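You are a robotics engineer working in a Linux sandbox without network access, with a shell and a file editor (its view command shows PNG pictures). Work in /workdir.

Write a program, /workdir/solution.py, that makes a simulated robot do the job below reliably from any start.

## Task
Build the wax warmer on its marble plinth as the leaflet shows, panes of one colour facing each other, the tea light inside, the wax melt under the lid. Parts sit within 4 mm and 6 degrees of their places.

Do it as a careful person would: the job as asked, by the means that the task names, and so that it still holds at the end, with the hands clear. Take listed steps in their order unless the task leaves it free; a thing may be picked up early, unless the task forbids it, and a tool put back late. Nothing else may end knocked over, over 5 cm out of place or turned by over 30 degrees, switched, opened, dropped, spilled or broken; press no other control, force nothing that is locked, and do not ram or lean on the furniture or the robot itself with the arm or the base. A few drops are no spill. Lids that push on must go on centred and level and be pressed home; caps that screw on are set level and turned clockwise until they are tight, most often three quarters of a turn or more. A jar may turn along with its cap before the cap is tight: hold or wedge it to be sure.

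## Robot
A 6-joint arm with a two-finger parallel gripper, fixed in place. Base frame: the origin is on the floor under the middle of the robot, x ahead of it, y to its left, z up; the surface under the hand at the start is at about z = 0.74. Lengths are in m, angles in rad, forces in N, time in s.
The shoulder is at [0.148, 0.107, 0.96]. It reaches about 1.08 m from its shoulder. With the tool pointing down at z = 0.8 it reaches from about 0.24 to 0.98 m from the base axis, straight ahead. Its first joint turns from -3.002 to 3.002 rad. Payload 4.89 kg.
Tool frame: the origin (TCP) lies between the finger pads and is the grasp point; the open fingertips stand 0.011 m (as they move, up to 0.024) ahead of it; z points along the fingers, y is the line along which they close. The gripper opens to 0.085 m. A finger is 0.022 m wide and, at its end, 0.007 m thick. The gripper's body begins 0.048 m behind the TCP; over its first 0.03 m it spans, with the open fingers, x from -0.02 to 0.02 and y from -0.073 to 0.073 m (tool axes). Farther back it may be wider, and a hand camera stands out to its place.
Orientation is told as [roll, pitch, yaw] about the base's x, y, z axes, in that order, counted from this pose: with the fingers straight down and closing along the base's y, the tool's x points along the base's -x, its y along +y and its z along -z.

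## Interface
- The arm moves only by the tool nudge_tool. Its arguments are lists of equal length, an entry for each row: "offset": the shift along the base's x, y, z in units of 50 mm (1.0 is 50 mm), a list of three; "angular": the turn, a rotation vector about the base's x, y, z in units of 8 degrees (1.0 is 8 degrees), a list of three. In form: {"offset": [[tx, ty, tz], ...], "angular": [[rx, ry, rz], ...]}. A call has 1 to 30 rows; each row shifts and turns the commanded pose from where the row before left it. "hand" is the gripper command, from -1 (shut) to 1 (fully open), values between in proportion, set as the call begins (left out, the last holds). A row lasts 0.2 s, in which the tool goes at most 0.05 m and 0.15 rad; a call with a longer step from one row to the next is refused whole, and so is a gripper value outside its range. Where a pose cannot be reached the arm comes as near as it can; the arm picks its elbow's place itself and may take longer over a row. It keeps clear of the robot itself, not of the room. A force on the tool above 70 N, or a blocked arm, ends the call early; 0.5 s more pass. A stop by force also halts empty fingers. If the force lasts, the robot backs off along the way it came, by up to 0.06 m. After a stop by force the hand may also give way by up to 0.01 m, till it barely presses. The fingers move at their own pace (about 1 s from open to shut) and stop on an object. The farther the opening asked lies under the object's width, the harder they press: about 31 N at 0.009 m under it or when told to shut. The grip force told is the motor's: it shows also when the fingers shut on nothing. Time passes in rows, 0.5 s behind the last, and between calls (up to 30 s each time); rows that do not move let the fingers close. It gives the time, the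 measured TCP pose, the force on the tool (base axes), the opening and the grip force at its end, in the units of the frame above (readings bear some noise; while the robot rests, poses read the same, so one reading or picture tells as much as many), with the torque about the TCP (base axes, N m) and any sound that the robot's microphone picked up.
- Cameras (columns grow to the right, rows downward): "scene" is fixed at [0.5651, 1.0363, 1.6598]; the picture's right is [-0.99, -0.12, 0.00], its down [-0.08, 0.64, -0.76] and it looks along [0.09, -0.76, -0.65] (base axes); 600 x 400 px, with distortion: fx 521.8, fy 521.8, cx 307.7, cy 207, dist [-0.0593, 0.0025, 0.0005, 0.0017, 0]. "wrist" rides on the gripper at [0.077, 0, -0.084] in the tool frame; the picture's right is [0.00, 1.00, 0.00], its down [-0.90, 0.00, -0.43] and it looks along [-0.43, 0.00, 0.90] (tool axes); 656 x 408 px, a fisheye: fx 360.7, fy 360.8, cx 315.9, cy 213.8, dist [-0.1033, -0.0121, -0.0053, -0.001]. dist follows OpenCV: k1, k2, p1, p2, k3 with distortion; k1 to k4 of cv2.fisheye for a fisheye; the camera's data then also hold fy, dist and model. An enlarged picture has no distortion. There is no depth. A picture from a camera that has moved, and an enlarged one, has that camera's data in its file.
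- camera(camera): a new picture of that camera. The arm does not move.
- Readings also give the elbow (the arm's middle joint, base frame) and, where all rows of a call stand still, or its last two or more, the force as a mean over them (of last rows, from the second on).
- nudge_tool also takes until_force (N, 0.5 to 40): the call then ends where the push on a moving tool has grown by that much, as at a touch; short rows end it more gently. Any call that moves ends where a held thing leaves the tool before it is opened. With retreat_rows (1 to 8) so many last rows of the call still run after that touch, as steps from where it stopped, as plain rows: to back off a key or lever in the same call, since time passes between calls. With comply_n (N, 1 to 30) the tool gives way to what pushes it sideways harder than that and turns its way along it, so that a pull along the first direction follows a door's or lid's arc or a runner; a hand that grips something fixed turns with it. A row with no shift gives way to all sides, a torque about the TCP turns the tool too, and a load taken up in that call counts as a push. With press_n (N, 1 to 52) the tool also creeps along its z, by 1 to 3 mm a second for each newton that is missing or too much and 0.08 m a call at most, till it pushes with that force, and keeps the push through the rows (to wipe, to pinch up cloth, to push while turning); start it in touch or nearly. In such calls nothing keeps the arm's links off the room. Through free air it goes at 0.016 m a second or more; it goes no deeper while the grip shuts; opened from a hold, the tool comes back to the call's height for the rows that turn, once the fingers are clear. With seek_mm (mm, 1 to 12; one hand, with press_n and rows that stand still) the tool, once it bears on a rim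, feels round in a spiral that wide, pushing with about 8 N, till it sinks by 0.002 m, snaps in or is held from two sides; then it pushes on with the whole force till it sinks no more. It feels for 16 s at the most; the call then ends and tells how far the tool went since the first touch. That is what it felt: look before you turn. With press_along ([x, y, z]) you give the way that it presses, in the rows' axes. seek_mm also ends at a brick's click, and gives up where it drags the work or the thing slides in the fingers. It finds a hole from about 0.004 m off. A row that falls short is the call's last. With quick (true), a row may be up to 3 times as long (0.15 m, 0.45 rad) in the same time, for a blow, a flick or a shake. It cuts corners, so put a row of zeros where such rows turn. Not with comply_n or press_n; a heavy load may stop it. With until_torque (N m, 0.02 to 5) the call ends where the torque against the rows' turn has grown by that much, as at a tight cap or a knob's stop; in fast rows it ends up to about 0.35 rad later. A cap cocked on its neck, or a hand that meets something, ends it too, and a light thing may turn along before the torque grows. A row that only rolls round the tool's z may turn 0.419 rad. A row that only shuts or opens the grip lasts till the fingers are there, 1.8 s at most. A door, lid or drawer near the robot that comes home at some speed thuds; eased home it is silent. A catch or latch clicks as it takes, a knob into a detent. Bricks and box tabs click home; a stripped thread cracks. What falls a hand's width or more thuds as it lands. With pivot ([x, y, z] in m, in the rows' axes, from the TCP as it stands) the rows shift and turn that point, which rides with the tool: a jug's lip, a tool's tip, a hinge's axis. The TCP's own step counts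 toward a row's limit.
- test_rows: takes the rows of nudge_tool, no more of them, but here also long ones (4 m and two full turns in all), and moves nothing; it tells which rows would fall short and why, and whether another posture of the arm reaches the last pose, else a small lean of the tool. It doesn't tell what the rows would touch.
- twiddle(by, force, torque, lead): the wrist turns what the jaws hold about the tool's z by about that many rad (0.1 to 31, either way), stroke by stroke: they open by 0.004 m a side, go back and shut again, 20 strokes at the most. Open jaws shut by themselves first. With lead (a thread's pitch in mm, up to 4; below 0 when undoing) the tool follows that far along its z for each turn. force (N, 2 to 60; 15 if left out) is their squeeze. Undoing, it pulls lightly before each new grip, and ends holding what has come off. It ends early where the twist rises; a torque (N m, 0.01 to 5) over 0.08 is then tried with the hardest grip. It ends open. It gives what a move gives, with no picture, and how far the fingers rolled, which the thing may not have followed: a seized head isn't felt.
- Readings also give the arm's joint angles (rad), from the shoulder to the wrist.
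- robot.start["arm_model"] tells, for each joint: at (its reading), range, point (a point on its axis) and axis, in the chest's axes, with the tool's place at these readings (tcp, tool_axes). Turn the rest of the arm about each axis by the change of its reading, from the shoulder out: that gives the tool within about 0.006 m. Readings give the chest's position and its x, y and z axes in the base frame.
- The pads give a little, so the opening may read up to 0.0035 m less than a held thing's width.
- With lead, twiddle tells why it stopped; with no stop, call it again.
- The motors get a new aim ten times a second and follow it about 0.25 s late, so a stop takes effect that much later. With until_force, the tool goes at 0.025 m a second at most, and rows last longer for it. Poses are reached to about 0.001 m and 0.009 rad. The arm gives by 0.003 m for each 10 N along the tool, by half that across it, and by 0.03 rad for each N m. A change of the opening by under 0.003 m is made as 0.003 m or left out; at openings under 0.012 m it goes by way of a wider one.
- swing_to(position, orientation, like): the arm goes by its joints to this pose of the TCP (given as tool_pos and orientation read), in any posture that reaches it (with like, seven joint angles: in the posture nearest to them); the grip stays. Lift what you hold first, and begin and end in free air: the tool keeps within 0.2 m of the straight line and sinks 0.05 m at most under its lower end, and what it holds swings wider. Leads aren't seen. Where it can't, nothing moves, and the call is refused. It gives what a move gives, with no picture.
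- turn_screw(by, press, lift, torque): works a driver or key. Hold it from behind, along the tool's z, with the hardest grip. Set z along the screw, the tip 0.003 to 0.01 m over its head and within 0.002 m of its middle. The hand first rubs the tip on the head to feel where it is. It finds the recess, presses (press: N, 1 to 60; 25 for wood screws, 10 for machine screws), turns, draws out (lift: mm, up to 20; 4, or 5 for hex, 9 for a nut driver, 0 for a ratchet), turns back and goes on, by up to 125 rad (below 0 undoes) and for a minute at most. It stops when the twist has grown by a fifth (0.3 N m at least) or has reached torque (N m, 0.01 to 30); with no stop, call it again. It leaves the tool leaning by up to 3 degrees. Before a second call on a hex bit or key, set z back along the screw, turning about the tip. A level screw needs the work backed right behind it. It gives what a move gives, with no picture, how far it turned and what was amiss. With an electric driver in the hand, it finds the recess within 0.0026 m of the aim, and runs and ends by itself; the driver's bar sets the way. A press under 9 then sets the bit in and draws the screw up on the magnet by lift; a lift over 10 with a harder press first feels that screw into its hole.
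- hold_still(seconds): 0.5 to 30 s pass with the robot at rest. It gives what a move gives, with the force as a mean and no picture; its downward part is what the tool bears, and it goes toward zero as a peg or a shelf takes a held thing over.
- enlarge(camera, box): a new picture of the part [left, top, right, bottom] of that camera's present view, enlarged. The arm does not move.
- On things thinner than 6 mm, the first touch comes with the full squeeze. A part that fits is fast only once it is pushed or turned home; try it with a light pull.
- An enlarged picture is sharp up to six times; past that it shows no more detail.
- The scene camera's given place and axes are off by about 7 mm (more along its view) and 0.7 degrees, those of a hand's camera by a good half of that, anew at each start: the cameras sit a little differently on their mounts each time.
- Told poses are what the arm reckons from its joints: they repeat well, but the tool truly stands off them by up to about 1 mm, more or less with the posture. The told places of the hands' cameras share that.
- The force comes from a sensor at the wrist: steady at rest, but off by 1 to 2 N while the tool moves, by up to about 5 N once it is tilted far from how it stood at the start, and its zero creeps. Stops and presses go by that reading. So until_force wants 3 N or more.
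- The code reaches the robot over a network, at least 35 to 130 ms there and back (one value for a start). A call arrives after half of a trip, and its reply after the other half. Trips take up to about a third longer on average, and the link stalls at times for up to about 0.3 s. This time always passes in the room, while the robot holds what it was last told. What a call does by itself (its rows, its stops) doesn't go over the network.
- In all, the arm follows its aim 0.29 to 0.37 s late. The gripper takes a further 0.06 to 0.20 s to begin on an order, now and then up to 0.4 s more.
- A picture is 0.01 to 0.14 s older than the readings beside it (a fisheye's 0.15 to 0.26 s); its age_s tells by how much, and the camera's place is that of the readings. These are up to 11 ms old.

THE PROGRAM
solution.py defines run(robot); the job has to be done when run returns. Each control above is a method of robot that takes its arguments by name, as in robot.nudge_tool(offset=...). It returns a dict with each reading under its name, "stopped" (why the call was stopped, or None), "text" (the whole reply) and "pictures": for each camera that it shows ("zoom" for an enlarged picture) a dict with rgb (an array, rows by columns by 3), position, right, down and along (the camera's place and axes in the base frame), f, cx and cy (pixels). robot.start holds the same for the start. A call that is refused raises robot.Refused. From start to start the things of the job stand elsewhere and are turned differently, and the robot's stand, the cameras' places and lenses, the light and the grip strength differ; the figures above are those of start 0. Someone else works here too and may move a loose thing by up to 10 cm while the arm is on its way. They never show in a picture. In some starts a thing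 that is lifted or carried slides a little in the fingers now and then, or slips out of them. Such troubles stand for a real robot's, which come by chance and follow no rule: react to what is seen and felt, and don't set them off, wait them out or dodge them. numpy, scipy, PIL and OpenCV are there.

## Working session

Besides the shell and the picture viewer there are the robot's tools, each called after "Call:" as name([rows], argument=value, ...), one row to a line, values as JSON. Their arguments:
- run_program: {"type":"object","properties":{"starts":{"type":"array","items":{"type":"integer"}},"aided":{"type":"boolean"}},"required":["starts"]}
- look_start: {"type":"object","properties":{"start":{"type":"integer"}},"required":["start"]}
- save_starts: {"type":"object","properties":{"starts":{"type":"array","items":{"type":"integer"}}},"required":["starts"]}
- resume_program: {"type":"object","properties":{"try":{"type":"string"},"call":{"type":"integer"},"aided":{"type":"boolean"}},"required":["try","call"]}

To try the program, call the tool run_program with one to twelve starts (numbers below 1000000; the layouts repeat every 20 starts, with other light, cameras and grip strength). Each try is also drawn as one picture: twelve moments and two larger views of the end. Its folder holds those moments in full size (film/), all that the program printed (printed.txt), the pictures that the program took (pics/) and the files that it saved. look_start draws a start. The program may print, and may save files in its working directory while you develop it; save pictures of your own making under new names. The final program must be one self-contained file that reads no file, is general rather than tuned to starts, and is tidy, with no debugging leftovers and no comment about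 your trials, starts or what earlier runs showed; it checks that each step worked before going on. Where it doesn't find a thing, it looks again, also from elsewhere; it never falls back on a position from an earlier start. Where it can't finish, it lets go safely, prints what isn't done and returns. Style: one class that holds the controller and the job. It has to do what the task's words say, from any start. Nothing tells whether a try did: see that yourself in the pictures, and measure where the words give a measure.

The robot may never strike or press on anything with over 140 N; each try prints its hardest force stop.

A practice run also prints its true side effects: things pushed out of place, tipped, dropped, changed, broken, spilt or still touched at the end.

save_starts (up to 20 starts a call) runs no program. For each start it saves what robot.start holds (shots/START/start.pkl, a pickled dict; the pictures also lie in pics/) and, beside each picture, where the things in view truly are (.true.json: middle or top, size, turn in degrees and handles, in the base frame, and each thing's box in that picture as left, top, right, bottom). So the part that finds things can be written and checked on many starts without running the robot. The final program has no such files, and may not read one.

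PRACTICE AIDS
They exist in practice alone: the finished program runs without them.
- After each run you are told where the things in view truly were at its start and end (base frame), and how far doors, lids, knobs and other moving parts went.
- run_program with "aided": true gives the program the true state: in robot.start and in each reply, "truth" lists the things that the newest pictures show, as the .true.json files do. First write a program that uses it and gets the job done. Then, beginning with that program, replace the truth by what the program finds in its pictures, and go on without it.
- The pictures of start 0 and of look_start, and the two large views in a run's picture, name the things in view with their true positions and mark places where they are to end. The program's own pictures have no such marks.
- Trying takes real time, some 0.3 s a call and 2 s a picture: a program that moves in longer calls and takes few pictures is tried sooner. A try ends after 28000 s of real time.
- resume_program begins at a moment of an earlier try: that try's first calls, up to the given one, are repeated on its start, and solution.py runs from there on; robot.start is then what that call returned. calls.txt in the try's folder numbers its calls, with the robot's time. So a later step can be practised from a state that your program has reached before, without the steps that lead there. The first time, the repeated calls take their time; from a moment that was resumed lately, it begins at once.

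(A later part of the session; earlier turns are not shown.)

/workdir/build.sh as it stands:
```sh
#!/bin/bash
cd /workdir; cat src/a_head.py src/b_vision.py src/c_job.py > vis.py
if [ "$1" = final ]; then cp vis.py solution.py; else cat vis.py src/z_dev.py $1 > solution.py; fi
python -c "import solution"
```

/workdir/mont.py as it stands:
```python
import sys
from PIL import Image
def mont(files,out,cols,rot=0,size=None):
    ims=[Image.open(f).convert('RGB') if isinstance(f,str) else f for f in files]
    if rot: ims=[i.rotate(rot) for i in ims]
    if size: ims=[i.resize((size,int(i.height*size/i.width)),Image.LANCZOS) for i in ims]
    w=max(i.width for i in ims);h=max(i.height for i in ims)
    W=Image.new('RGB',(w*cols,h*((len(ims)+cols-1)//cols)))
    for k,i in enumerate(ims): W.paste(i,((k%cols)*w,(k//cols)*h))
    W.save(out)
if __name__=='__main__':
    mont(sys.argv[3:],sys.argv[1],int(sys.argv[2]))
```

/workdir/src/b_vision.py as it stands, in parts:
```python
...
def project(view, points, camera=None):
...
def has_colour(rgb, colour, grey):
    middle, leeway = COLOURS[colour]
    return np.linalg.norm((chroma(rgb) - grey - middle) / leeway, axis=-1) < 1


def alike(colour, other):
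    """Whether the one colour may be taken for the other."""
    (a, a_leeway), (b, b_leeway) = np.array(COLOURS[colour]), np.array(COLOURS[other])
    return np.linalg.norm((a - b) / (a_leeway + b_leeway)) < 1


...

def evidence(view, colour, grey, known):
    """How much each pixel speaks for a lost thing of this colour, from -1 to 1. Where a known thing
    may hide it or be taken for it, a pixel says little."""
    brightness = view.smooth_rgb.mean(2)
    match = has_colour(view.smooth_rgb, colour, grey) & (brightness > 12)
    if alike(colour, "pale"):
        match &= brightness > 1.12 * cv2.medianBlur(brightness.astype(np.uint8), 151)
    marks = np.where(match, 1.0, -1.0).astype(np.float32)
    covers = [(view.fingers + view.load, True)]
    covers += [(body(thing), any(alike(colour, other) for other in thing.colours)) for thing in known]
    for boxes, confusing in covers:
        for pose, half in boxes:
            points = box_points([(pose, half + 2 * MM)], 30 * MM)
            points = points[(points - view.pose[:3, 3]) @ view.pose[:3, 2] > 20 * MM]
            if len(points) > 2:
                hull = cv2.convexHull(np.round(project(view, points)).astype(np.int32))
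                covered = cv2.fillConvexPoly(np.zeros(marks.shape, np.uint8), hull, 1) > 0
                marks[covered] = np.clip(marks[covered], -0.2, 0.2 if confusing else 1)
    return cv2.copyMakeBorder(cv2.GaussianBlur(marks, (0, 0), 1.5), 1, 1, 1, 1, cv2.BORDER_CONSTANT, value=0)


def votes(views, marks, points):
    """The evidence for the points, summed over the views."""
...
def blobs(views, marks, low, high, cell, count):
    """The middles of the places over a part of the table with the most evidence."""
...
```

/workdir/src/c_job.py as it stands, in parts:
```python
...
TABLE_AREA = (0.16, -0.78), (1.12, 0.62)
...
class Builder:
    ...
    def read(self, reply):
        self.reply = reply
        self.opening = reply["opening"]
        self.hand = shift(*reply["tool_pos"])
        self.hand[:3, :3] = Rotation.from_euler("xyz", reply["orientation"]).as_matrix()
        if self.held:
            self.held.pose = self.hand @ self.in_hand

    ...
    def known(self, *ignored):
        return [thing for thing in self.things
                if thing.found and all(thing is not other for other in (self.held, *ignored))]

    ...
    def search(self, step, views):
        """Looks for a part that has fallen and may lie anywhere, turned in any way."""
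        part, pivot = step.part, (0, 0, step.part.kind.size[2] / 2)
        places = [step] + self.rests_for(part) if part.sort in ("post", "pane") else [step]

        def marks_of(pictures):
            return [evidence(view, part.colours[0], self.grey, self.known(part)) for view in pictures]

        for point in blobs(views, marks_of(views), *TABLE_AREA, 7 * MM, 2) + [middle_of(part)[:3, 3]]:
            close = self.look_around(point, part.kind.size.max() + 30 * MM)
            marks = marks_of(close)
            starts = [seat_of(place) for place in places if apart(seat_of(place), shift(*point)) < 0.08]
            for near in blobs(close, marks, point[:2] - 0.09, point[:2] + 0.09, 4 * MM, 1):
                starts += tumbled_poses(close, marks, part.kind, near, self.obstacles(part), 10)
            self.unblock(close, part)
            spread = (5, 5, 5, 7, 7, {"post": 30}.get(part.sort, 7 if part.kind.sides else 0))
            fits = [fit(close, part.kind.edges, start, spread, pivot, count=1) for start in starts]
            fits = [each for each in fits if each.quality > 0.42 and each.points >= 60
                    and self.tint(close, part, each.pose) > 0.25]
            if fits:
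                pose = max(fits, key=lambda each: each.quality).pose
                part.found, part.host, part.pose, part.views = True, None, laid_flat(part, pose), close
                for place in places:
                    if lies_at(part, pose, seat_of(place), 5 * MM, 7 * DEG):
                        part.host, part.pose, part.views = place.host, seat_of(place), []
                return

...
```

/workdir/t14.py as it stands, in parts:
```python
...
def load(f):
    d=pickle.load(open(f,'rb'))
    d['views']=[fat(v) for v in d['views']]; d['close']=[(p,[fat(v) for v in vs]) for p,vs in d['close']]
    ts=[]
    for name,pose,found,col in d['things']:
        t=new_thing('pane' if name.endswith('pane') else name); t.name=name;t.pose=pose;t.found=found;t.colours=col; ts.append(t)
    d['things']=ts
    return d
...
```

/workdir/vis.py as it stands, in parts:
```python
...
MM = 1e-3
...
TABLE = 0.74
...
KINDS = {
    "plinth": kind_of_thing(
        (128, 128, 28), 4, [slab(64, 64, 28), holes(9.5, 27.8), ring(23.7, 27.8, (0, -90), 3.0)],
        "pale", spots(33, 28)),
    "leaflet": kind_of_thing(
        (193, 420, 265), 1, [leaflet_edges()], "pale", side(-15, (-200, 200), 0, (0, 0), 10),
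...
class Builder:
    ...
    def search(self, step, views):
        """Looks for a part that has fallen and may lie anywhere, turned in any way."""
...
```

View /workdir/m.png

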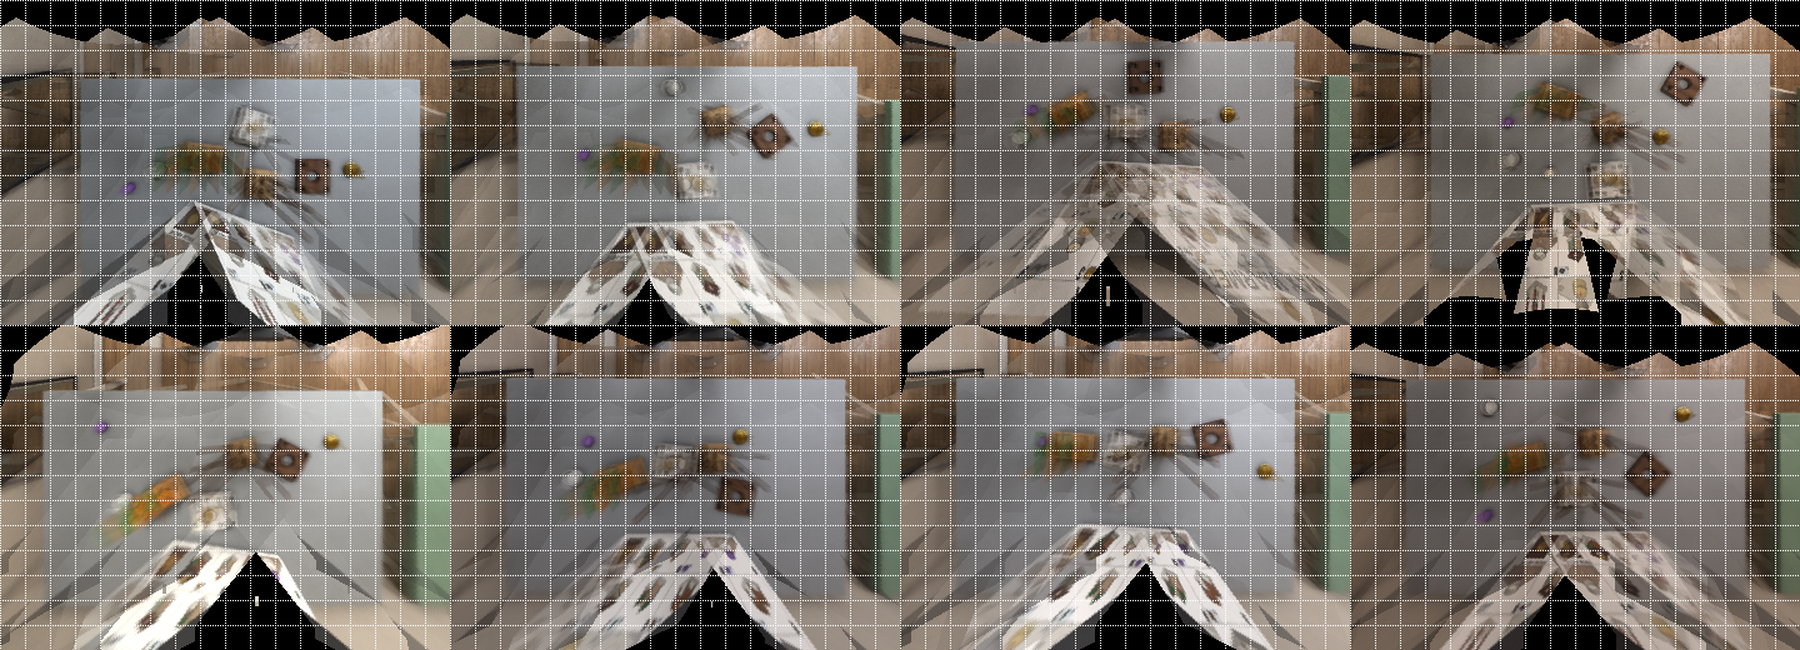

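```bash
cd /workdir && python - <<'E'
import re
p='src/b_vision.py'; s=open(p).read()
s=s.replace('''def evidence(view, colour, grey, known):
    """How much each pixel speaks for a lost thing of this colour, from -1 to 1. Where a known thing
    may hide it or be taken for it, a pixel says little."""
    brightness = view.smooth_rgb.mean(2)
    match = has_colour(view.smooth_rgb, colour, grey) & (brightness > 12)
    if alike(colour, "pale"):
        match &= brightness > 1.12 * cv2.medianBlur(brightness.astype(np.uint8), 151)
    marks = np.where(match, 1.0, -1.0).astype(np.float32)
''','''def table_rim(views, grey):
    """Points round the rim of the grey table top, as far as it lies in the table's area."""
    x, y = (np.arange(a, b, 0.01) for a, b in zip(*TABLE_AREA))
    marks = [np.pad(np.where(has_colour(view.smooth_rgb, "pale", grey), 1, -0.5), 1) for view in views]
    plain = votes(views, marks, np.stack(np.meshgrid(x, y, TABLE, indexing="ij"), -1)[:, :, 0]) > 0
    front = x[np.argmax(plain.mean(1) > 0.6)]
    sides = y[plain[(x > front) & (x < 0.8)].mean(0) > 0.5]
    right, left = (sides[0], sides[-1]) if len(sides) else (y[0], y[-1])
    corners = [(front, right, TABLE), (front, left, TABLE), (x[-1], left, TABLE), (x[-1], right, TABLE)]
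    return np.vstack([np.linspace(corners[k - 1], corners[k], 60) for k in range(4)])


def evidence(view, colour, grey, known, rim):
    """How much each pixel speaks for a lost thing of this colour, from -1 to 1. Beyond the table's
    rim, and where a known thing may hide it or be taken for it, a pixel says little."""
    brightness = view.smooth_rgb.mean(2)
    match = has_colour(view.smooth_rgb, colour, grey) & (brightness > 12)
    if alike(colour, "pale"):
        match &= brightness > 1.12 * cv2.medianBlur(brightness.astype(np.uint8), 151)
    table = cv2.fillPoly(np.zeros(match.shape, np.uint8), [np.clip(project(view, rim), -9999, 9999).astype(np.int32)], 1)
    marks = (np.where(match, 1, -1) * np.where(table, 1, 0.15)).astype(np.float32)
''')
open(p,'w').write(s)
p='src/c_job.py'; s=open(p).read()
s=s.replace('''        def marks_of(pictures):
            return [evidence(view, part.colours[0], self.grey, self.known(part)) for view in pictures]
''','''        rim = table_rim(views, self.grey)

        def marks_of(pictures):
            return [evidence(view, part.colours[0], self.grey, self.known(part), rim) for view in pictures]
''').replace('''("post", "pane") else [step]

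        rim''','''("post", "pane") else [step]
        rim''')
open(p,'w').write(s)
E
./build.sh src/p3.py; cat > t16.py <<'E'
from t14 import *
import glob
for f in sorted(glob.glob('runs/015_start*/search0[0-3].pkl')):
    d=load(f); known=[t for t in d['things'] if t.found]
    col=[t for t in d['things'] if t.name==d['name']][0].colours[0]
    rim=table_rim(d['views'],d['grey'])
    marks=[evidence(v,col,d['grey'],known,rim) for v in d['views']]
    print(f[9:],d['name'],rim.min(0)[:2].round(2),rim.max(0)[:2].round(2),[b.round(3).tolist() for b in blobs(d['views'],marks,*TABLE_AREA,7*MM,3)],'was',d['was'][:3,3].round(3))
E
python t16.py
```

```text
start20/search00.pkl post [ 0.26 -0.68] [1.11 0.61] [[0.361, -0.145, 0.761], [0.359, -0.001, 0.784], [0.381, 0.187, 0.766]] was [0.658 0.027 0.861]
start20/search01.pkl post [ 0.41 -0.68] [1.11 0.61] [[0.658, 0.029, 0.822], [0.982, -0.083, 0.793], [0.922, -0.143, 0.826]] was [0.658 0.027 0.861]
start20/search02.pkl post [ 0.17 -0.77] [1.11 0.61] [[0.361, 0.002, 0.764], [0.309, 0.098, 0.778], [0.287, -0.007, 0.766]] was [0.658 0.027 0.861]
start20/search03.pkl post [ 0.26 -0.68] [1.11 0.61] [[0.362, -0.146, 0.761], [0.361, 0.001, 0.785], [0.382, 0.187, 0.766]] was [0.658 0.027 0.861]
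start21/search00.pkl post [ 0.37 -0.73] [1.11 0.61] [[1.009, -0.119, 0.78], [1.021, -0.233, 0.795], [1.077, -0.19, 0.749]] was [0.667 0.074 0.894]
start21/search01.pkl post [ 0.37 -0.73] [1.11 0.61] [[0.997, -0.24, 0.769], [1.008, -0.127, 0.793], [0.962, -0.171, 0.844]] was [0.667 0.074 0.894]
start21/search02.pkl post [ 0.36 -0.73] [1.11 0.61] [[0.998, -0.238, 0.765], [0.575, 0.104, 0.851], [0.659, 0.245, 0.75]] was [0.667 0.074 0.894]
start21/search03.pkl post [ 0.37 -0.73] [1.11 0.61] [[1.009, -0.12, 0.78], [1.021, -0.231, 0.796], [0.965, -0.177, 0.839]] was [0.667 0.074 0.894]
start23/search00.pkl post [ 0.23 -0.78] [1.11 0.57] [[0.766, -0.162, 0.786], [0.777, -0.05, 0.785], [0.255, -0.03, 0.781]] was [0.552 0.1   0.794]
start23/search01.pkl post [ 0.22 -0.78] [1.11 0.57] [[0.766, -0.156, 0.786], [0.777, -0.052, 0.792], [0.245, 0.066, 0.778]] was [ 0.434 -0.076  0.795]
start23/search02.pkl green pane [ 0.17 -0.78] [1.11 0.57] [[0.485, -0.369, 0.758], [0.525, -0.366, 0.777], [0.768, -0.073, 0.784]] was [ 0.557 -0.262  0.898]
start24/search00.pkl candle cup [ 0.32 -0.68] [1.11 0.61] [[0.793, 0.022, 0.777], [0.935, -0.222, 0.783], [0.825, 0.081, 0.742]] was [0.81  0.019 0.762]
start24/search01.pkl candle cup [ 0.32 -0.67] [1.11 0.61] [[0.795, 0.018, 0.776], [0.652, 0.243, 0.747]] was [0.795 0.019 0.791]
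start24/search02.pkl candle cup [ 0.32 -0.68] [1.11 0.61] [[0.795, 0.019, 0.776]] was [0.795 0.019 0.79 ]
start24/search03.pkl candle cup [ 0.32 -0.68] [1.11 0.61] [[0.793, 0.022, 0.777], [0.935, -0.222, 0.783], [0.727, -0.199, 0.924]] was [0.796 0.019 0.791]
start25/search00.pkl post [ 0.36 -0.78] [1.11 0.54] [[0.626, 0.0, 0.841], [0.98, -0.262, 0.764], [0.492, 0.526, 0.774]] was [ 0.66  -0.012  0.894]
start25/search01.pkl post [ 0.37 -0.78] [1.11 0.54] [[0.615, 0.023, 0.818], [0.961, -0.195, 0.834], [1.002, -0.147, 0.791]] was [ 0.66  -0.012  0.894]
start25/search02.pkl post [ 0.36 -0.78] [1.11 0.53] [[0.623, 0.002, 0.846], [0.623, 0.159, 0.749], [0.671, 0.125, 0.749]] was [ 0.66  -0.012  0.894]
start25/search03.pkl post [ 0.18 -0.78] [1.11 0.54] [[0.287, -0.036, 0.765], [0.298, 0.116, 0.781], [0.265, 0.19, 0.774]] was [ 0.66  -0.012  0.894]
start29/search00.pkl post [ 0.17 -0.78] [1.11 0.6 ] [[0.258, 0.174, 0.777], [0.264, -0.042, 0.761], [0.276, 0.115, 0.82]] was [ 0.666 -0.078  0.895]
start29/search01.pkl post [ 0.16 -0.78] [1.11 0.6 ] [[0.279, 0.001, 0.772], [0.281, -0.076, 0.815], [0.303, -0.014, 0.834]] was [ 0.666 -0.078  0.895]
start29/search02.pkl post [ 0.16 -0.78] [1.11 0.59] [[0.282, 0.086, 0.777], [0.294, -0.108, 0.761], [0.277, 0.043, 0.848]] was [ 0.666 -0.078  0.895]
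start29/search03.pkl post [ 0.16 -0.78] [1.11 0.59] [[0.259, 0.174, 0.777], [0.263, -0.044, 0.76], [0.276, 0.116, 0.821]] was [ 0.666 -0.078  0.895]
start30/search00.pkl post [ 0.17 -0.78] [1.11 0.58] [[0.272, 0.15, 0.778], [0.266, -0.04, 0.761], [0.273, 0.13, 0.847]] was [ 0.627 -0.011  0.895]
start30/search01.pkl post [ 0.17 -0.78] [1.11 0.59] [[0.287, -0.061, 0.816], [0.273, 0.01, 0.769], [0.924, -0.114, 0.787]] was [ 0.627 -0.011  0.895]
start30/search02.pkl post [ 0.16 -0.78] [1.11 0.58] [[0.296, -0.105, 0.762], [0.281, 0.084, 0.775], [0.251, 0.016, 0.83]] was [ 0.627 -0.011  0.895]
start30/search03.pkl post [ 0.17 -0.78] [1.11 0.59] [[0.273, 0.151, 0.779], [0.267, -0.038, 0.761], [0.272, 0.133, 0.848]] was [ 0.627 -0.011  0.895]
start33/search00.pkl post [ 0.32 -0.78] [1.11 0.58] [[0.706, -0.103, 0.797], [0.7, -0.104, 0.879], [0.943, -0.173, 0.78]] was [ 0.759 -0.135  0.82 ]
start33/search01.pkl post [ 0.32 -0.78] [1.11 0.58] [[0.707, -0.109, 0.79], [0.7, -0.103, 0.879], [0.949, -0.071, 0.798]] was [ 0.759 -0.135  0.82 ]
start33/search02.pkl post [ 0.32 -0.78] [1.11 0.58] [[0.707, -0.107, 0.794], [0.7, -0.103, 0.87], [0.65, 0.173, 0.751]] was [ 0.759 -0.135  0.82 ]
start33/search03.pkl post [ 0.32 -0.78] [1.11 0.58] [[0.706, -0.103, 0.801], [0.701, -0.103, 0.88], [0.944, -0.173, 0.782]] was [ 0.759 -0.135  0.82 ]
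```

```bash
cd /workdir && for s in 23 24; do echo == $s; grep -E "DROP|around|TRUTH|RAISES|look_for|choose_grip|is_seated" runs/015_start$s/log.txt | cut -c1-200 | head -70; done
```

```text
== 23
  37.1   choose_grip candle cup (0.046, [0.0, 0.0, 30.9, 0.0, 0.0, 0.0], 'plinth') cpu 0.2
  74.3 DROP candle cup 0 6 [675.7, -233.8, 824.0, 0.2, -0.2, -14.9]
  76.2 put RAISES the candle cup has left the fingers
  76.2 look_for candle cup
  94.4   look_for candle cup ([674.0, -224.0, 751.5, -0.0, 0.0, 0.0], 'tilt 0', None) cpu 0.6
  94.4   choose_grip candle cup (0.046, [0.0, 0.0, 30.9, 0.0, 0.0, 0.0], 'plinth') cpu 0.2
 124.9   is_seated candle cup True cpu 0.4
 124.9   choose_grip tea light (0.038, [0.0, 0.0, 28.9, 0.0, 0.0, 0.0], 'candle cup') cpu 0.1
 156.6   is_seated tea light True cpu 0.3
 156.6   choose_grip post (0.018, [0.0, 0.0, 124.5, 0.0, 0.0, 0.0], 'plinth') cpu 0.1
 188.5   is_seated post True cpu 0.4
 188.5   choose_grip post (0.018, [0.0, 0.0, 124.5, 0.0, 0.0, 0.0], 'plinth') cpu 0.0
 222.5   is_seated post True cpu 0.4
 222.5   choose_grip post (0.018, [0.0, 0.0, 124.5, 0.0, 0.0, 0.0], 'plinth') cpu 0.0
 240.3 DROP post 0 20 [552.2, 99.2, 918.3, 0.3, 0.1, -89.5]
 242.2 put RAISES the post has left the fingers
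 242.2 look_for post
 275.4   around [ 766. -162.  786.] 4
 298.4   around [777. -50. 785.] 4
 320.8   around [552.  99. 856.] 4
 320.8 TRUTH post {(0.612, 0.111, 0.81): (0, -89.0), (0.613, 0.063, 0.81): (0, -89.0), (0.63, -0.052, 0.81): (0, -91.0), (0.628, -0.145, 0.81): (0, -91.0), (0.637, 0.088, 0.755): (0, -89.0)}
 320.8   look_for post ([611.0, 111.5, 810.0, 0.0, -0.0, 0.8], 'tilt 0', 'post block') cpu 28.4
 320.8   choose_grip post (0.018, [0.0, 0.0, 124.5, 0.0, 0.0, 0.0], 'plinth') cpu 0.0
 372.2   is_seated post True cpu 0.3
 372.2   choose_grip post (0.018, [0.0, 0.0, 124.5, 0.0, 0.0, 0.0], 'plinth') cpu 0.0
 392.5 DROP post 6 15 [434.0, -75.4, 918.7, -0.1, 0.0, -0.5]
 394.4 put RAISES the post has left the fingers
 394.4 look_for post
 427.2   around [ 766. -156.  786.] 4
 449.3   around [777. -52. 792.] 4
 471.1   around [434. -76. 857.] 4
 471.1 TRUTH post {(0.538, -0.051, 0.81): (0, -1.0), (0.463, -0.017, 0.816): (0, -90.0), (0.63, -0.052, 0.81): (0, -91.0), (0.628, -0.145, 0.81): (0, -91.0)}
 471.1   look_for post ([461.9, -17.3, 817.2, -0.4, 0.7, 81.8], 'tilt 1', None) cpu 25.6
 471.1   choose_grip post (0.018, [0.0, 0.0, 124.5, 0.0, 0.0, 0.0], 'plinth') cpu 0.0
 515.0   is_seated post True cpu 0.3
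 515.0   choose_grip orange pane (0.003, [0.0, 0.0, 87.4, 0.0, 0.0, 0.0], 'plinth') cpu 0.0
 558.1   is_seated orange pane True cpu 0.2
 558.1   choose_grip orange pane (0.003, [0.0, 0.0, 87.4, 0.0, 0.0, 0.0], 'plinth') cpu 0.0
 603.2   is_seated orange pane True cpu 0.2
 603.2   choose_grip green pane (0.003, [0.0, 0.0, 87.4, 0.0, 0.0, 0.0], 'plinth') cpu 0.0
 622.8 DROP green pane 5 12 [557.1, -261.8, 987.3, -0.1, -0.1, 52.1]
 624.8 put RAISES the green pane has left the fingers
 624.8 look_for green pane
 657.5   around [ 485. -369.  758.] 4
 677.8   around [ 525. -366.  777.] 4
 677.8 TRUTH green pane {(0.53, -0.29, 0.792): (4, 30.0), (0.489, -0.36, 0.759): (113, 115.0)}
 677.8   look_for green pane ([489.0, -359.4, 759.0, 100.1, -61.4, -43.6], 'tilt 113', None) cpu 13.0
 677.8   choose_grip green pane None cpu 0.1
 677.8   choose_grip green pane (0.08, [0.0, 15.1, 56.9, -52.8, 52.8, 78.3], 'pane stand') cpu 0.5
 790.5   choose_grip green pane (0.003, [0.0, 0.0, 87.4, 0.0, 0.0, 0.0], 'plinth') cpu 0.0
 835.3   is_seated green pane True cpu 0.1
 835.3   choose_grip green pane (0.003, [0.0, 0.0, 87.4, 0.0, 0.0, 0.0], 'plinth') cpu 0.0
 877.6   is_seated green pane True cpu 0.1
 877.6   choose_grip top frame (0.043, [0.0, -42.5, 24.3, 0.0, 0.0, 0.0], 'plinth') cpu 0.0
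 913.9   is_seated top frame True cpu 0.3
 913.9   choose_grip melting dish (0.058, [0.0, 0.0, 30.5, 0.0, 0.0, 0.0], 'top frame') cpu 0.1
 950.9   is_seated melting dish True cpu 0.4
 950.9   choose_grip wax melt (0.037, [0.0, 0.0, 32.5, 0.0, 0.0, 0.0], 'melting dish') cpu 0.1
 957.7 approach RAISES the wax melt is not where it was
 957.7 look_for wax melt
 976.6   look_for wax melt ([474.0, -448.0, 749.5, 0.0, 0.0, 0.0], 'tilt 0', None) cpu 0.5
 976.6   choose_grip wax melt (0.037, [0.0, 0.0, 32.5, 0.0, 0.0, 0.0], 'melting dish') cpu 0.1
1010.9   is_seated wax melt True cpu 0.2
1010.9   choose_grip lid (0.016, [0.0, 0.0, 50.5, 0.0, 0.0, 0.0], 'melting dish') cpu 0.1
1041.0   is_seated lid True cpu 0.4
== 24
  36.5   choose_grip candle cup (0.046, [0.0, 0.0, 30.9, 0.0, 0.0, 0.0], 'plinth') cpu 0.1
  73.7 DROP candle cup 8 17 [758.0, -228.5, 825.0, -0.0, 0.2, 2.7]
  75.6 put RAISES the candle cup has left the fingers
  75.6 look_for candle cup
  93.5   look_for candle cup ([736.0, -298.0, 751.5, 0.0, 0.0, 0.0], 'tilt 0', None) cpu 0.6
  93.5   choose_grip candle cup (0.046, [0.0, 0.0, 30.9, 0.0, 0.0, 0.0], 'plinth') cpu 0.1
 129.8   is_seated candle cup False cpu 0.3
 129.8 look_for candle cup
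 163.1   around [793.  22. 777.] 4
 163.1 TRUTH candle cup {(0.795, 0.019, 0.779): (0, 176.0)}
 163.1   look_for candle cup ([795.0, 19.4, 779.4, -69.4, 165.1, 1.1], 'tilt 179', None) cpu 9.7
 163.1   choose_grip candle cup None cpu 0.0
 163.1   choose_grip candle cup None cpu 0.0
 163.1 approach RAISES the hand cannot get at the candle cup
 163.1 look_for candle cup
 203.9   around [795.  18. 776.] 4
 203.9 TRUTH candle cup {(0.795, 0.019, 0.779): (0, 176.0)}
 203.9   look_for candle cup ([795.4, 19.2, 778.9, -63.4, 166.7, 0.9], 'tilt 178', None) cpu 10.2
 203.9   choose_grip candle cup None cpu 0.0
 203.9   choose_grip candle cup None cpu 0.0
 203.9 approach RAISES the hand cannot get at the candle cup
 203.9 look_for candle cup
 245.1   around [795.  19. 776.] 4
 245.1 TRUTH candle cup {(0.795, 0.019, 0.779): (0, 176.0)}
 245.1   look_for candle cup ([795.4, 19.2, 779.1, -155.7, 89.2, 3.2], 'tilt 178', None) cpu 10.6
 245.1   choose_grip candle cup None cpu 0.0
 245.1   choose_grip candle cup None cpu 0.0
 245.1 approach RAISES the hand cannot get at the candle cup
 245.1 look_for candle cup
 287.0   around [793.  22. 777.] 4
 287.0 TRUTH candle cup {(0.795, 0.019, 0.779): (0, 176.0)}
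 287.0   look_for candle cup ([795.3, 19.1, 779.6, -69.4, -164.3, -2.1], 'tilt 178', None) cpu 9.7
 287.0   choose_grip candle cup None cpu 0.0
 287.0   choose_grip candle cup None cpu 0.0
 287.0 approach RAISES the hand cannot get at the candle cup
 287.0 look_for candle cup
 327.3   around [795.  19. 776.] 4
 327.3 TRUTH candle cup {(0.795, 0.019, 0.779): (0, 176.0)}
 327.3   look_for candle cup ([795.1, 19.2, 779.1, -174.2, 38.5, -0.3], 'tilt 178', None) cpu 9.7
 327.3   choose_grip candle cup None cpu 0.0
 327.3   choose_grip candle cup None cpu 0.0
 327.3 approach RAISES the hand cannot get at the candle cup
 327.3 look_for candle cup
 368.1   around [796.  20. 775.] 4
 368.1 TRUTH candle cup {(0.795, 0.019, 0.779): (0, 176.0)}
 368.1   look_for candle cup ([794.9, 19.3, 779.4, -63.8, -167.7, -1.9], 'tilt 179', None) cpu 8.8
 368.1   choose_grip candle cup None cpu 0.0
 368.1   choose_grip candle cup None cpu 0.0
 368.1 approach RAISES the hand cannot get at the candle cup
 368.1 look_for candle cup
 408.0   around [793.  21. 777.] 4
 408.0 TRUTH candle cup {(0.795, 0.019, 0.779): (0, 176.0)}
 408.0   look_for candle cup ([795.3, 19.1, 779.3, 33.1, -176.7, -2.8], 'tilt 178', None) cpu 9.1
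 408.0   choose_grip candle cup None cpu 0.0
 408.0   choose_grip candle cup None cpu 0.0
 408.0 approach RAISES the hand cannot get at the candle cup
 408.0 look_for candle cup
 448.0   around [795.  18. 776.] 4
 448.0 TRUTH candle cup {(0.795, 0.019, 0.779): (0, 176.0)}
 448.0   look_for candle cup ([795.1, 19.3, 778.9, -83.9, -156.8, -2.2], 'tilt 177', None) cpu 9.3
 448.0   choose_grip candle cup None cpu 0.0
 448.0   choose_grip candle cup None cpu 0.0
 448.0 approach RAISES the hand cannot get at the candle cup
 448.0 install RAISES the candle cup could not be built in
```

```bash
cd /workdir && awk '$1>90 && $1<131' runs/015_start24/log.txt | cut -c1-200; awk '$1>676 && $1<792' runs/015_start23/log.txt | cut -c1-200
```

```text
  93.5   seek candle cup (True, [736.0, -298.0, 740.0, 0.0, 0.0, 0.0]) cpu 0.5
  93.5   look_for candle cup ([736.0, -298.0, 751.5, 0.0, 0.0, 0.0], 'tilt 0', None) cpu 0.6
  93.5 approach candle cup
  93.5   choose_grip candle cup (0.046, [0.0, 0.0, 30.9, 0.0, 0.0, 0.0], 'plinth') cpu 0.1
  96.4   set_opening (0.0636, 0.0635, 0.1) cpu 0.0
 102.0   travel [736.2, -297.9, 809.9, -0.4, -0.0, 89.8] cpu 0.1
 102.0   fit#15 204 [10, 10, 0, 0, 0, 0] d [-2.1, -0.8, -0.0, 0.0, 0.0, 0.0] q 0.53 n 134
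 102.0   spot candle cup (True, [736.8, -300.1, 740.0, 0.0, 0.0, 90.0]) cpu 0.4
 102.0 take candle cup
 107.0   settle [-0.6, -0.2, 0.0, -0.4, 0.2, 0.1] cpu 0.0
 109.7   feel (False, 'left', [-0.6, -0.6, 0.7], 'F', [0.2, -0.2, 0.9], [0.03, 0.0, 0.01]) cpu 0.0
 111.7   set_opening (0.0336, 0.0455, 36.2) cpu 0.0
 113.6   feel (False, 'left', [-0.3, -0.2, 0.8], 'F', [-0.1, -0.1, -1.1], [0.0, -0.02, 0.0]) cpu 0.0
 113.6 put candle cup
 117.6   travel [834.3, 21.3, 824.9, -0.0, 0.1, 5.0] cpu 0.1
 117.6   fit#16 204 [8, 1, 22, 0, 1, 0] d [8.5, -0.3, -16.4, 0.0, 0.8, -0.0] q 0.47 n 163
 117.6   fit#17 204 [12, 1, 22, 0, 20, 0] d [3.7, -0.9, -11.4, -0.0, 7.3, 0.0] q 0.58 n 159
 117.6   measure_hold (None, [4.3, -0.9, -42.8, -0.0, 7.3, 0.0]) cpu 0.6
 117.6   fit#18 562 [4, 4, 0, 0, 0, 1.5] d [-0.0, -0.3, -0.0, 0.0, 0.0, 0.1] q 0.88 n 121
 123.5   settle [0.5, -0.5, 0.1, -0.3, 0.1, 0.1] cpu 0.0
 126.0   feel (False, 'left', [0.5, -0.3, 0.0], 'F', [-0.1, -0.3, 0.0], [0.04, -0.02, 0.02]) cpu 0.0
 126.0   lower candle cup True cpu 0.0
 127.7   set_opening (0.0546, 0.0545, 0.0) cpu 0.0
 129.8   fit#19 204 [4, 4, 0, 0, 0, 0] d [-6.6, -3.6, -0.0, 0.0, 0.0, 0.0] q 0.37 n 133
 129.8   is_seated candle cup False cpu 0.3
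 129.8 look_for candle cup
 129.8 find
 129.8 survey
 677.8   travel [506.8, -431.2, 980.3, 0.3, 0.1, 74.6] cpu 0.0
 677.8   around [ 525. -366.  777.] 4
 677.8   fit#144 288 [5, 5, 5, 7, 7, 7] d [11.5, 1.5, -2.6, 4.2, -9.1, 2.2] q 0.24 n 193
 677.8   fit#145 288 [5, 5, 5, 7, 7, 7] d [0.5, -10.6, -1.3, -6.8, -2.4, 1.3] q 0.34 n 188
 677.8   fit#146 288 [5, 5, 5, 7, 7, 7] d [-5.1, 4.8, -5.0, 6.2, 4.6, 2.6] q 0.25 n 372
 677.8   fit#147 288 [5, 5, 5, 7, 7, 7] d [-1.1, -5.6, -2.9, -3.2, 4.3, 6.6] q 0.21 n 372
 677.8   fit#148 288 [5, 5, 5, 7, 7, 7] d [1.1, -1.8, -0.7, 0.8, -1.0, 1.7] q 0.23 n 382
 677.8   fit#149 288 [5, 5, 5, 7, 7, 7] d [6.6, -9.7, 0.4, -4.5, -7.1, -0.7] q 0.25 n 377
 677.8   fit#150 288 [5, 5, 5, 7, 7, 7] d [1.5, -9.1, 6.1, -5.4, -8.5, 6.1] q 0.24 n 379
 677.8   fit#151 288 [5, 5, 5, 7, 7, 7] d [0.3, -2.4, -4.9, -4.1, -1.7, -2.3] q 0.27 n 363
 677.8   fit#152 288 [5, 5, 5, 7, 7, 7] d [2.9, 4.0, 0.5, -2.7, -1.6, -3.5] q 0.29 n 400
 677.8   fit#153 288 [5, 5, 5, 7, 7, 7] d [-8.4, -6.7, 5.3, -5.6, 4.7, -8.1] q 0.18 n 425
 677.8   fit#154 288 [5, 5, 5, 7, 7, 7] d [4.1, -10.3, 3.2, -4.5, -2.0, -0.7] q 0.61 n 409
 677.8   fit#155 288 [5, 5, 5, 7, 7, 7] d [8.0, -5.8, 2.0, -8.5, -3.7, -6.7] q 0.27 n 338
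 677.8 TRUTH green pane {(0.53, -0.29, 0.792): (4, 30.0), (0.489, -0.36, 0.759): (113, 115.0)}
 677.8   look_for green pane ([489.0, -359.4, 759.0, 100.1, -61.4, -43.6], 'tilt 113', None) cpu 13.0
 677.8 approach green pane
 677.8   choose_grip green pane None cpu 0.1
 677.8   choose_grip green pane (0.08, [0.0, 15.1, 56.9, -52.8, 52.8, 78.3], 'pane stand') cpu 0.5
 687.3   set_opening (0.085, 0.0853, 0.0) cpu 0.0
 691.2   travel [442.0, -381.3, 804.5, 12.0, -43.6, 23.4] cpu 0.0
 691.2   spot green pane (True, [525.9, -342.6, 776.0, 100.1, -61.4, -43.6]) cpu 0.0
 691.2 take green pane
 696.1   settle [0.0, -0.5, -0.1, 0.1, -0.1, 0.1] cpu 0.0
 699.4   feel (False, 'left', [0.6, 0.2, -0.0], 'F', [-1.5, -1.4, 0.6], [0.11, -0.14, 0.08]) cpu 0.0
 701.6   set_opening (0.068, 0.08, 40.7) cpu 0.0
 703.5   feel (False, 'left', [0.7, 0.4, 0.5], 'F', [-1.3, -2.0, -0.2], [0.2, -0.11, 0.15]) cpu 0.0
 703.5 put green pane
 712.7   travel [557.0, -340.1, 848.2, 35.7, 61.5, -52.9] cpu 0.5
 712.7   fit#156 288 [1, 8, 22, 1, 1, 1] d [-0.6, 0.2, -1.1, -0.3, -0.5, 0.6] q 0.94 n 120
 712.7   fit#157 288 [1, 12, 22, 20, 1, 1] d [-0.6, 0.2, -1.1, -0.3, -0.5, 0.6] q 0.94 n 120
 712.7   fit#158 288 [1, 2, 0, 1.5, 1, 1] d [-0.3, 0.7, 0.0, -0.7, -0.7, 1.0] q 0.65 n 119
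 712.7   measure_hold (None, [46.5, 0.3, -35.0, 51.3, -53.2, -78.1]) cpu 0.6
 712.7   fit#159 336 [4, 4, 0, 0, 0, 1.5] d [1.0, 0.0, 0.0, -0.0, -0.0, 0.2] q 1.00 n 38
 719.4   settle [0.0, 0.3, 0.9, 0.1, -0.2, 0.2] cpu 0.0
 720.9   feel (True, 'left', [-20.9, 0.3, 9.2], 'F', [-2.1, -2.8, 2.1], [-0.08, -0.11, -0.41]) cpu 0.0
 721.9   lower green pane False cpu 0.0
 723.2   travel [556.9, -338.8, 847.2, 35.9, 60.1, -53.5] cpu 0.0
 723.2   fit#160 288 [1, 8, 22, 1, 1, 1] d [-0.9, -0.1, -0.5, 0.4, 0.2, -0.0] q 0.94 n 118
 723.2   fit#161 288 [1, 12, 22, 20, 1, 1] d [-0.6, -0.3, -1.0, 0.4, 0.2, -0.6] q 0.94 n 119
 723.2   fit#162 288 [1, 2, 0, 1.5, 1, 1] d [-1.1, 0.1, -0.0, 0.3, 0.2, -0.2] q 0.71 n 118
 723.2   measure_hold (None, [46.6, 1.4, -34.9, 51.7, -53.2, -78.0]) cpu 0.6
 723.2   fit#163 336 [4, 4, 0, 0, 0, 1.5] d [-0.0, -0.0, 0.0, -0.0, -0.0, 0.1] q 1.00 n 39
 728.0   settle [0.0, 0.1, -0.4, 0.1, -0.0, 0.3] cpu 0.0
 729.5   feel (True, 'left', [-20.7, 0.1, 8.2], 'F', [-1.9, -3.1, 1.8], [-0.02, -0.08, -0.39]) cpu 0.0
 730.5   lower green pane False cpu 0.0
 731.9   travel [556.4, -339.1, 847.3, 35.9, 60.6, -53.2] cpu 0.0
 731.9   fit#164 288 [1, 8, 22, 1, 1, 1] d [0.5, -0.1, -0.7, 0.1, -0.0, -0.0] q 0.89 n 119
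 731.9   fit#165 288 [1, 12, 22, 20, 1, 1] d [0.5, -0.1, -0.7, 0.1, -0.0, -0.0] q 0.89 n 119
 731.9   fit#166 288 [1, 2, 0, 1.5, 1, 1] d [0.3, 0.2, 0.0, -0.1, -0.0, -0.1] q 0.70 n 118
 731.9   measure_hold (None, [46.7, 1.1, -34.7, 51.7, -53.1, -78.1]) cpu 0.5
 731.9   fit#167 336 [4, 4, 0, 0, 0, 1.5] d [0.0, -0.0, 0.0, -0.0, -0.0, -0.1] q 1.00 n 38
 736.5   settle [-0.3, 0.2, -0.0, 0.2, 0.1, 0.1] cpu 0.0
 738.1   feel (True, 'left', [-20.6, 0.1, 8.7], 'F', [-2.1, -2.9, 1.8], [-0.05, -0.08, -0.41]) cpu 0.0
 739.1   lower green pane False cpu 0.0
 744.5   settle [-0.1, 0.5, 0.2, -0.2, -0.4, 0.2] cpu 0.0
 746.1   feel (True, 'left', [-20.8, 0.9, 8.5], 'F', [-1.3, -2.7, 2.1], [-0.08, -0.03, -0.29]) cpu 0.0
 747.2   lower green pane False cpu 0.0
 752.8   settle [-0.1, -0.0, 0.2, -0.3, -0.1, -0.3] cpu 0.0
 754.4   feel (True, 'left', [-20.4, 0.5, 8.6], 'F', [-1.9, -2.7, 2.1], [-0.03, -0.19, -0.41]) cpu 0.0
 755.4   lower green pane False cpu 0.0
 761.2   settle [0.2, 0.6, 1.1, 0.4, -0.3, 0.0] cpu 0.0
 762.8   feel (True, 'left', [-20.3, 0.7, 9.2], 'F', [-1.9, -2.6, 1.9], [-0.09, -0.08, -0.38]) cpu 0.0
 763.8   lower green pane False cpu 0.0
 769.6   settle [-0.3, -0.3, -0.3, -0.1, 0.1, -0.2] cpu 0.0
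 771.2   feel (True, 'left', [-20.5, 0.2, 8.4], 'F', [-1.9, -2.7, 2.3], [-0.1, -0.16, -0.4]) cpu 0.0
 772.2   lower green pane False cpu 0.0
 777.8   settle [0.3, -0.0, 0.3, 0.2, -0.0, 0.1] cpu 0.0
 779.4   feel (True, 'left', [-20.7, 0.0, 8.8], 'F', [-1.7, -2.9, 1.5], [0.0, -0.04, -0.39]) cpu 0.0
 780.4   lower green pane False cpu 0.0
 782.1   settle [0.2, 0.1, -0.2, 0.2, -0.0, 0.1] cpu 0.0
 786.2   feel (True, 'left', [-4.1, -0.0, 1.4], 'F', [-1.9, -2.4, 1.7], [-0.05, -0.06, -0.36]) cpu 0.0
 786.2   lower green pane True cpu 0.0
 788.0   set_opening (0.089, 0.0853, 0.0) cpu 0.0
 790.5 approach green pane
 790.5   choose_grip green pane (0.003, [0.0, 0.0, 87.4, 0.0, 0.0, 0.0], 'plinth') cpu 0.0
```

```bash
cd /workdir && python - <<'E'
from mont import mont
mont(['runs/015_start24/fit%03d.jpg'%k for k in (15,16,17,19)]+['runs/015_start23/fit%03d.jpg'%k for k in (156,158,159,154)],'m.png',4,size=450)
E
```

```text
(no output)
```

View /workdir/m.png

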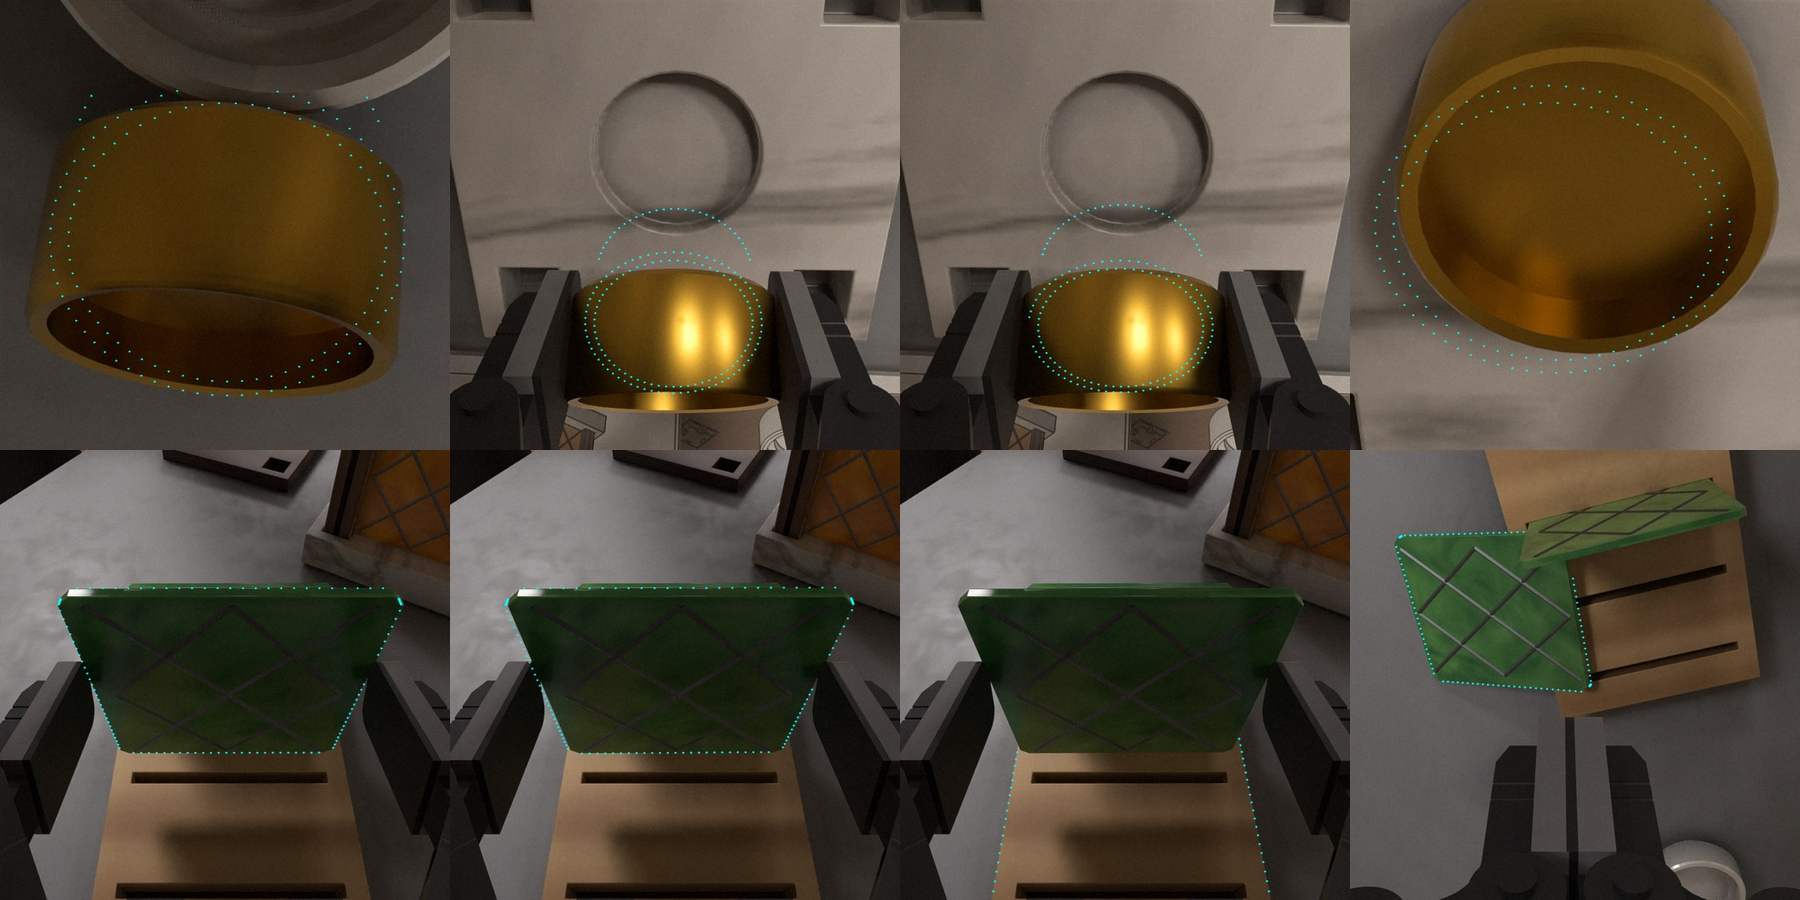

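```bash
cd /workdir && python - <<'E'
import re,glob,collections,numpy as np
Q=collections.defaultdict(list)
for f in glob.glob('runs/013_*/log.txt')+glob.glob('runs/015_start23/log.txt'):
    for l in open(f):
        m=re.search(r'fit#\d+ (\d+) (\[.*?\]) d .* q ([\d.]+) n (\d+)',l)
        if m: Q[(int(m[1]),m[2])].append((float(m[3]),int(m[4])))
from vis import KINDS
N={len(k.edges):n for n,k in KINDS.items()}
for k in sorted(Q):
    a=np.array(Q[k]); 
    if len(a)>=5: print(N.get(k[0],k[0]),k[1],len(a),np.sort(a[:,0])[:4],'med %.2f'%np.median(a[:,0]),'nmin',a[:,1].min())
E
```

```text
wax melt [10, 10, 0, 0, 0, 0] 14 [0.03 0.61 0.62 0.62] med 0.69 nmin 77.0
wax melt [2, 1, 0, 0, 0, 0] 11 [0.54 0.55 0.56 0.58] med 0.58 nmin 72.0
wax melt [4, 1, 4, 1, 4, 0] 11 [0.62 0.65 0.65 0.67] med 0.69 nmin 72.0
wax melt [4, 4, 0, 0, 0, 0] 12 [0.6  0.64 0.64 0.66] med 0.68 nmin 42.0
leaflet [10, 50, 0, 0, 0, 2] 198 [0.04 0.05 0.06 0.06] med 0.25 nmin 78.0
tea light [10, 10, 0, 0, 0, 0] 13 [0.78 0.83 0.86 0.88] med 0.91 nmin 151.0
tea light [2, 1, 0, 0, 0, 0] 12 [0.6  0.73 0.77 0.79] med 0.81 nmin 143.0
tea light [4, 1, 4, 1, 4, 0] 12 [0.79 0.79 0.79 0.79] med 0.82 nmin 141.0
tea light [4, 4, 0, 0, 0, 0] 13 [0.67 0.75 0.76 0.77] med 0.79 nmin 118.0
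candle cup [10, 10, 0, 0, 0, 0] 14 [0.9  0.9  0.9  0.91] med 0.93 nmin 161.0
candle cup [2, 1, 0, 0, 0, 0] 13 [0.68 0.8  0.8  0.8 ] med 0.84 nmin 155.0
candle cup [4, 1, 4, 1, 4, 0] 12 [0.92 0.93 0.93 0.94] med 0.94 nmin 158.0
candle cup [4, 4, 0, 0, 0, 0] 26 [0.76 0.77 0.79 0.79] med 0.86 nmin 91.0
post block [8, 8, 0, 0, 0, 4] 53 [0.63 0.72 0.74 0.75] med 0.84 nmin 107.0
melting dish [10, 10, 0, 0, 0, 0] 12 [0.94 0.94 0.95 0.95] med 0.96 nmin 205.0
melting dish [2, 1, 0, 0, 0, 0] 12 [0.61 0.89 0.89 0.89] med 0.92 nmin 198.0
melting dish [4, 1, 4, 1, 4, 0] 11 [0.89 0.91 0.91 0.93] med 0.93 nmin 198.0
melting dish [4, 4, 0, 0, 0, 0] 39 [0.88 0.89 0.9  0.91] med 0.94 nmin 110.0
lid [10, 10, 0, 0, 0, 0] 12 [0.78 0.79 0.8  0.8 ] med 0.82 nmin 218.0
lid [2, 1, 0, 0, 0, 0] 12 [0.71 0.75 0.75 0.76] med 0.78 nmin 166.0
lid [4, 1, 4, 1, 4, 0] 14 [0.76 0.77 0.77 0.77] med 0.78 nmin 165.0
lid [4, 4, 0, 0, 0, 0] 12 [0.86 0.86 0.87 0.87] med 0.88 nmin 213.0
pane [12, 1, 12, 1, 15, 1] 6 [0.88 0.89 0.94 0.94] med 0.94 nmin 87.0
pane [2, 1, 0, 1, 1.5, 1] 56 [0.74 0.75 0.79 0.81] med 0.92 nmin 84.0
pane [2, 2, 0, 2, 2, 3] 54 [0.71 0.77 0.78 0.8 ] med 0.94 nmin 80.0
pane [3, 3, 4, 4, 4, 4] 48 [0.83 0.83 0.85 0.85] med 0.95 nmin 32.0
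pane [4, 1, 4, 1, 4, 1] 58 [0.67 0.75 0.81 0.81] med 0.93 nmin 83.0
pane [5, 5, 5, 7, 7, 7] 23 [0.18 0.21 0.22 0.23] med 0.27 nmin 77.0
pane stand [8, 8, 0, 0, 0, 4] 54 [0.74 0.74 0.79 0.79] med 0.92 nmin 139.0
plinth [12, 12, 10, 1.5, 1.5, 4] 78 [0.84 0.84 0.85 0.85] med 0.92 nmin 392.0
plinth [4, 4, 0, 0, 0, 1.5] 65 [0.62 0.63 0.63 0.67] med 0.89 nmin 66.0
top frame [10, 10, 0, 0, 0, 5] 12 [0.76 0.76 0.8  0.8 ] med 0.84 nmin 371.0
top frame [2, 1, 0, 1, 0, 1] 10 [0.69 0.78 0.79 0.8 ] med 0.84 nmin 336.0
top frame [3, 3, 4, 4, 4, 4] 12 [0.83 0.85 0.87 0.88] med 0.89 nmin 348.0
top frame [4, 1, 4, 1, 4, 1] 11 [0.69 0.75 0.78 0.83] med 0.85 nmin 336.0
top frame [4, 4, 0, 0, 0, 1.5] 12 [0.88 0.89 0.9  0.91] med 0.96 nmin 97.0
post [2, 1, 0, 1, 1.5, 1] 51 [0.7  0.75 0.75 0.75] med 0.78 nmin 323.0
post [2, 2, 0, 2, 2, 3] 53 [0.78 0.78 0.79 0.79] med 0.85 nmin 323.0
post [3, 3, 4, 4, 4, 4] 52 [0.78 0.81 0.81 0.81] med 0.85 nmin 329.0
post [4, 1, 4, 1, 4, 1] 48 [0.71 0.74 0.75 0.75] med 0.79 nmin 323.0
post [5, 5, 5, 7, 7, 30] 61 [0.17 0.17 0.17 0.17] med 0.23 nmin 608.0
1554 [4, 4, 0, 0, 0, 1.5] 74 [0.5  0.51 0.52 0.52] med 0.66 nmin 99.0
```

```bash
cd /workdir && python - <<'E'
import re,glob
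from vis import KINDS
from mont import mont
n=len(KINDS['wax melt'].edges); fs=[]
for s in (40,41):
    for l in open(f'runs/013_start{s}/log.txt'):
        m=re.search(r'fit#(\d+) (\d+) ',l)
        if m and int(m[2])==n: fs.append(f'runs/013_start{s}/fit{int(m[1]):03d}.jpg'); print(l.strip())
mont(fs[:8],'m.png',4,size=480)
E
```

```text
493.4   fit#90 154 [10, 10, 0, 0, 0, 0] d [2.2, 1.1, 0.0, 0.0, -0.0, 0.0] q 0.65 n 77
509.9   fit#91 154 [4, 1, 4, 1, 4, 0] d [0.7, 0.9, -1.0, 0.2, 1.7, -0.0] q 0.69 n 72
509.9   fit#92 154 [2, 1, 0, 0, 0, 0] d [0.1, 1.0, -0.0, -0.0, 0.0, -0.0] q 0.54 n 72
522.3   fit#94 154 [4, 4, 0, 0, 0, 0] d [1.6, 0.5, 0.0, 0.0, 0.0, 0.0] q 0.68 n 44
509.2   fit#90 154 [10, 10, 0, 0, 0, 0] d [4.2, 1.8, -0.0, -0.0, 0.0, -0.0] q 0.62 n 77
525.6   fit#91 154 [4, 1, 4, 1, 4, 0] d [1.6, -0.5, -1.5, -0.0, -1.8, -0.0] q 0.67 n 76
525.6   fit#92 154 [2, 1, 0, 0, 0, 0] d [0.4, -0.5, -0.0, -0.0, 0.0, -0.0] q 0.63 n 76
536.9   fit#94 154 [4, 4, 0, 0, 0, 0] d [1.7, 0.1, 0.0, 0.0, -0.0, -0.0] q 0.64 n 45
```

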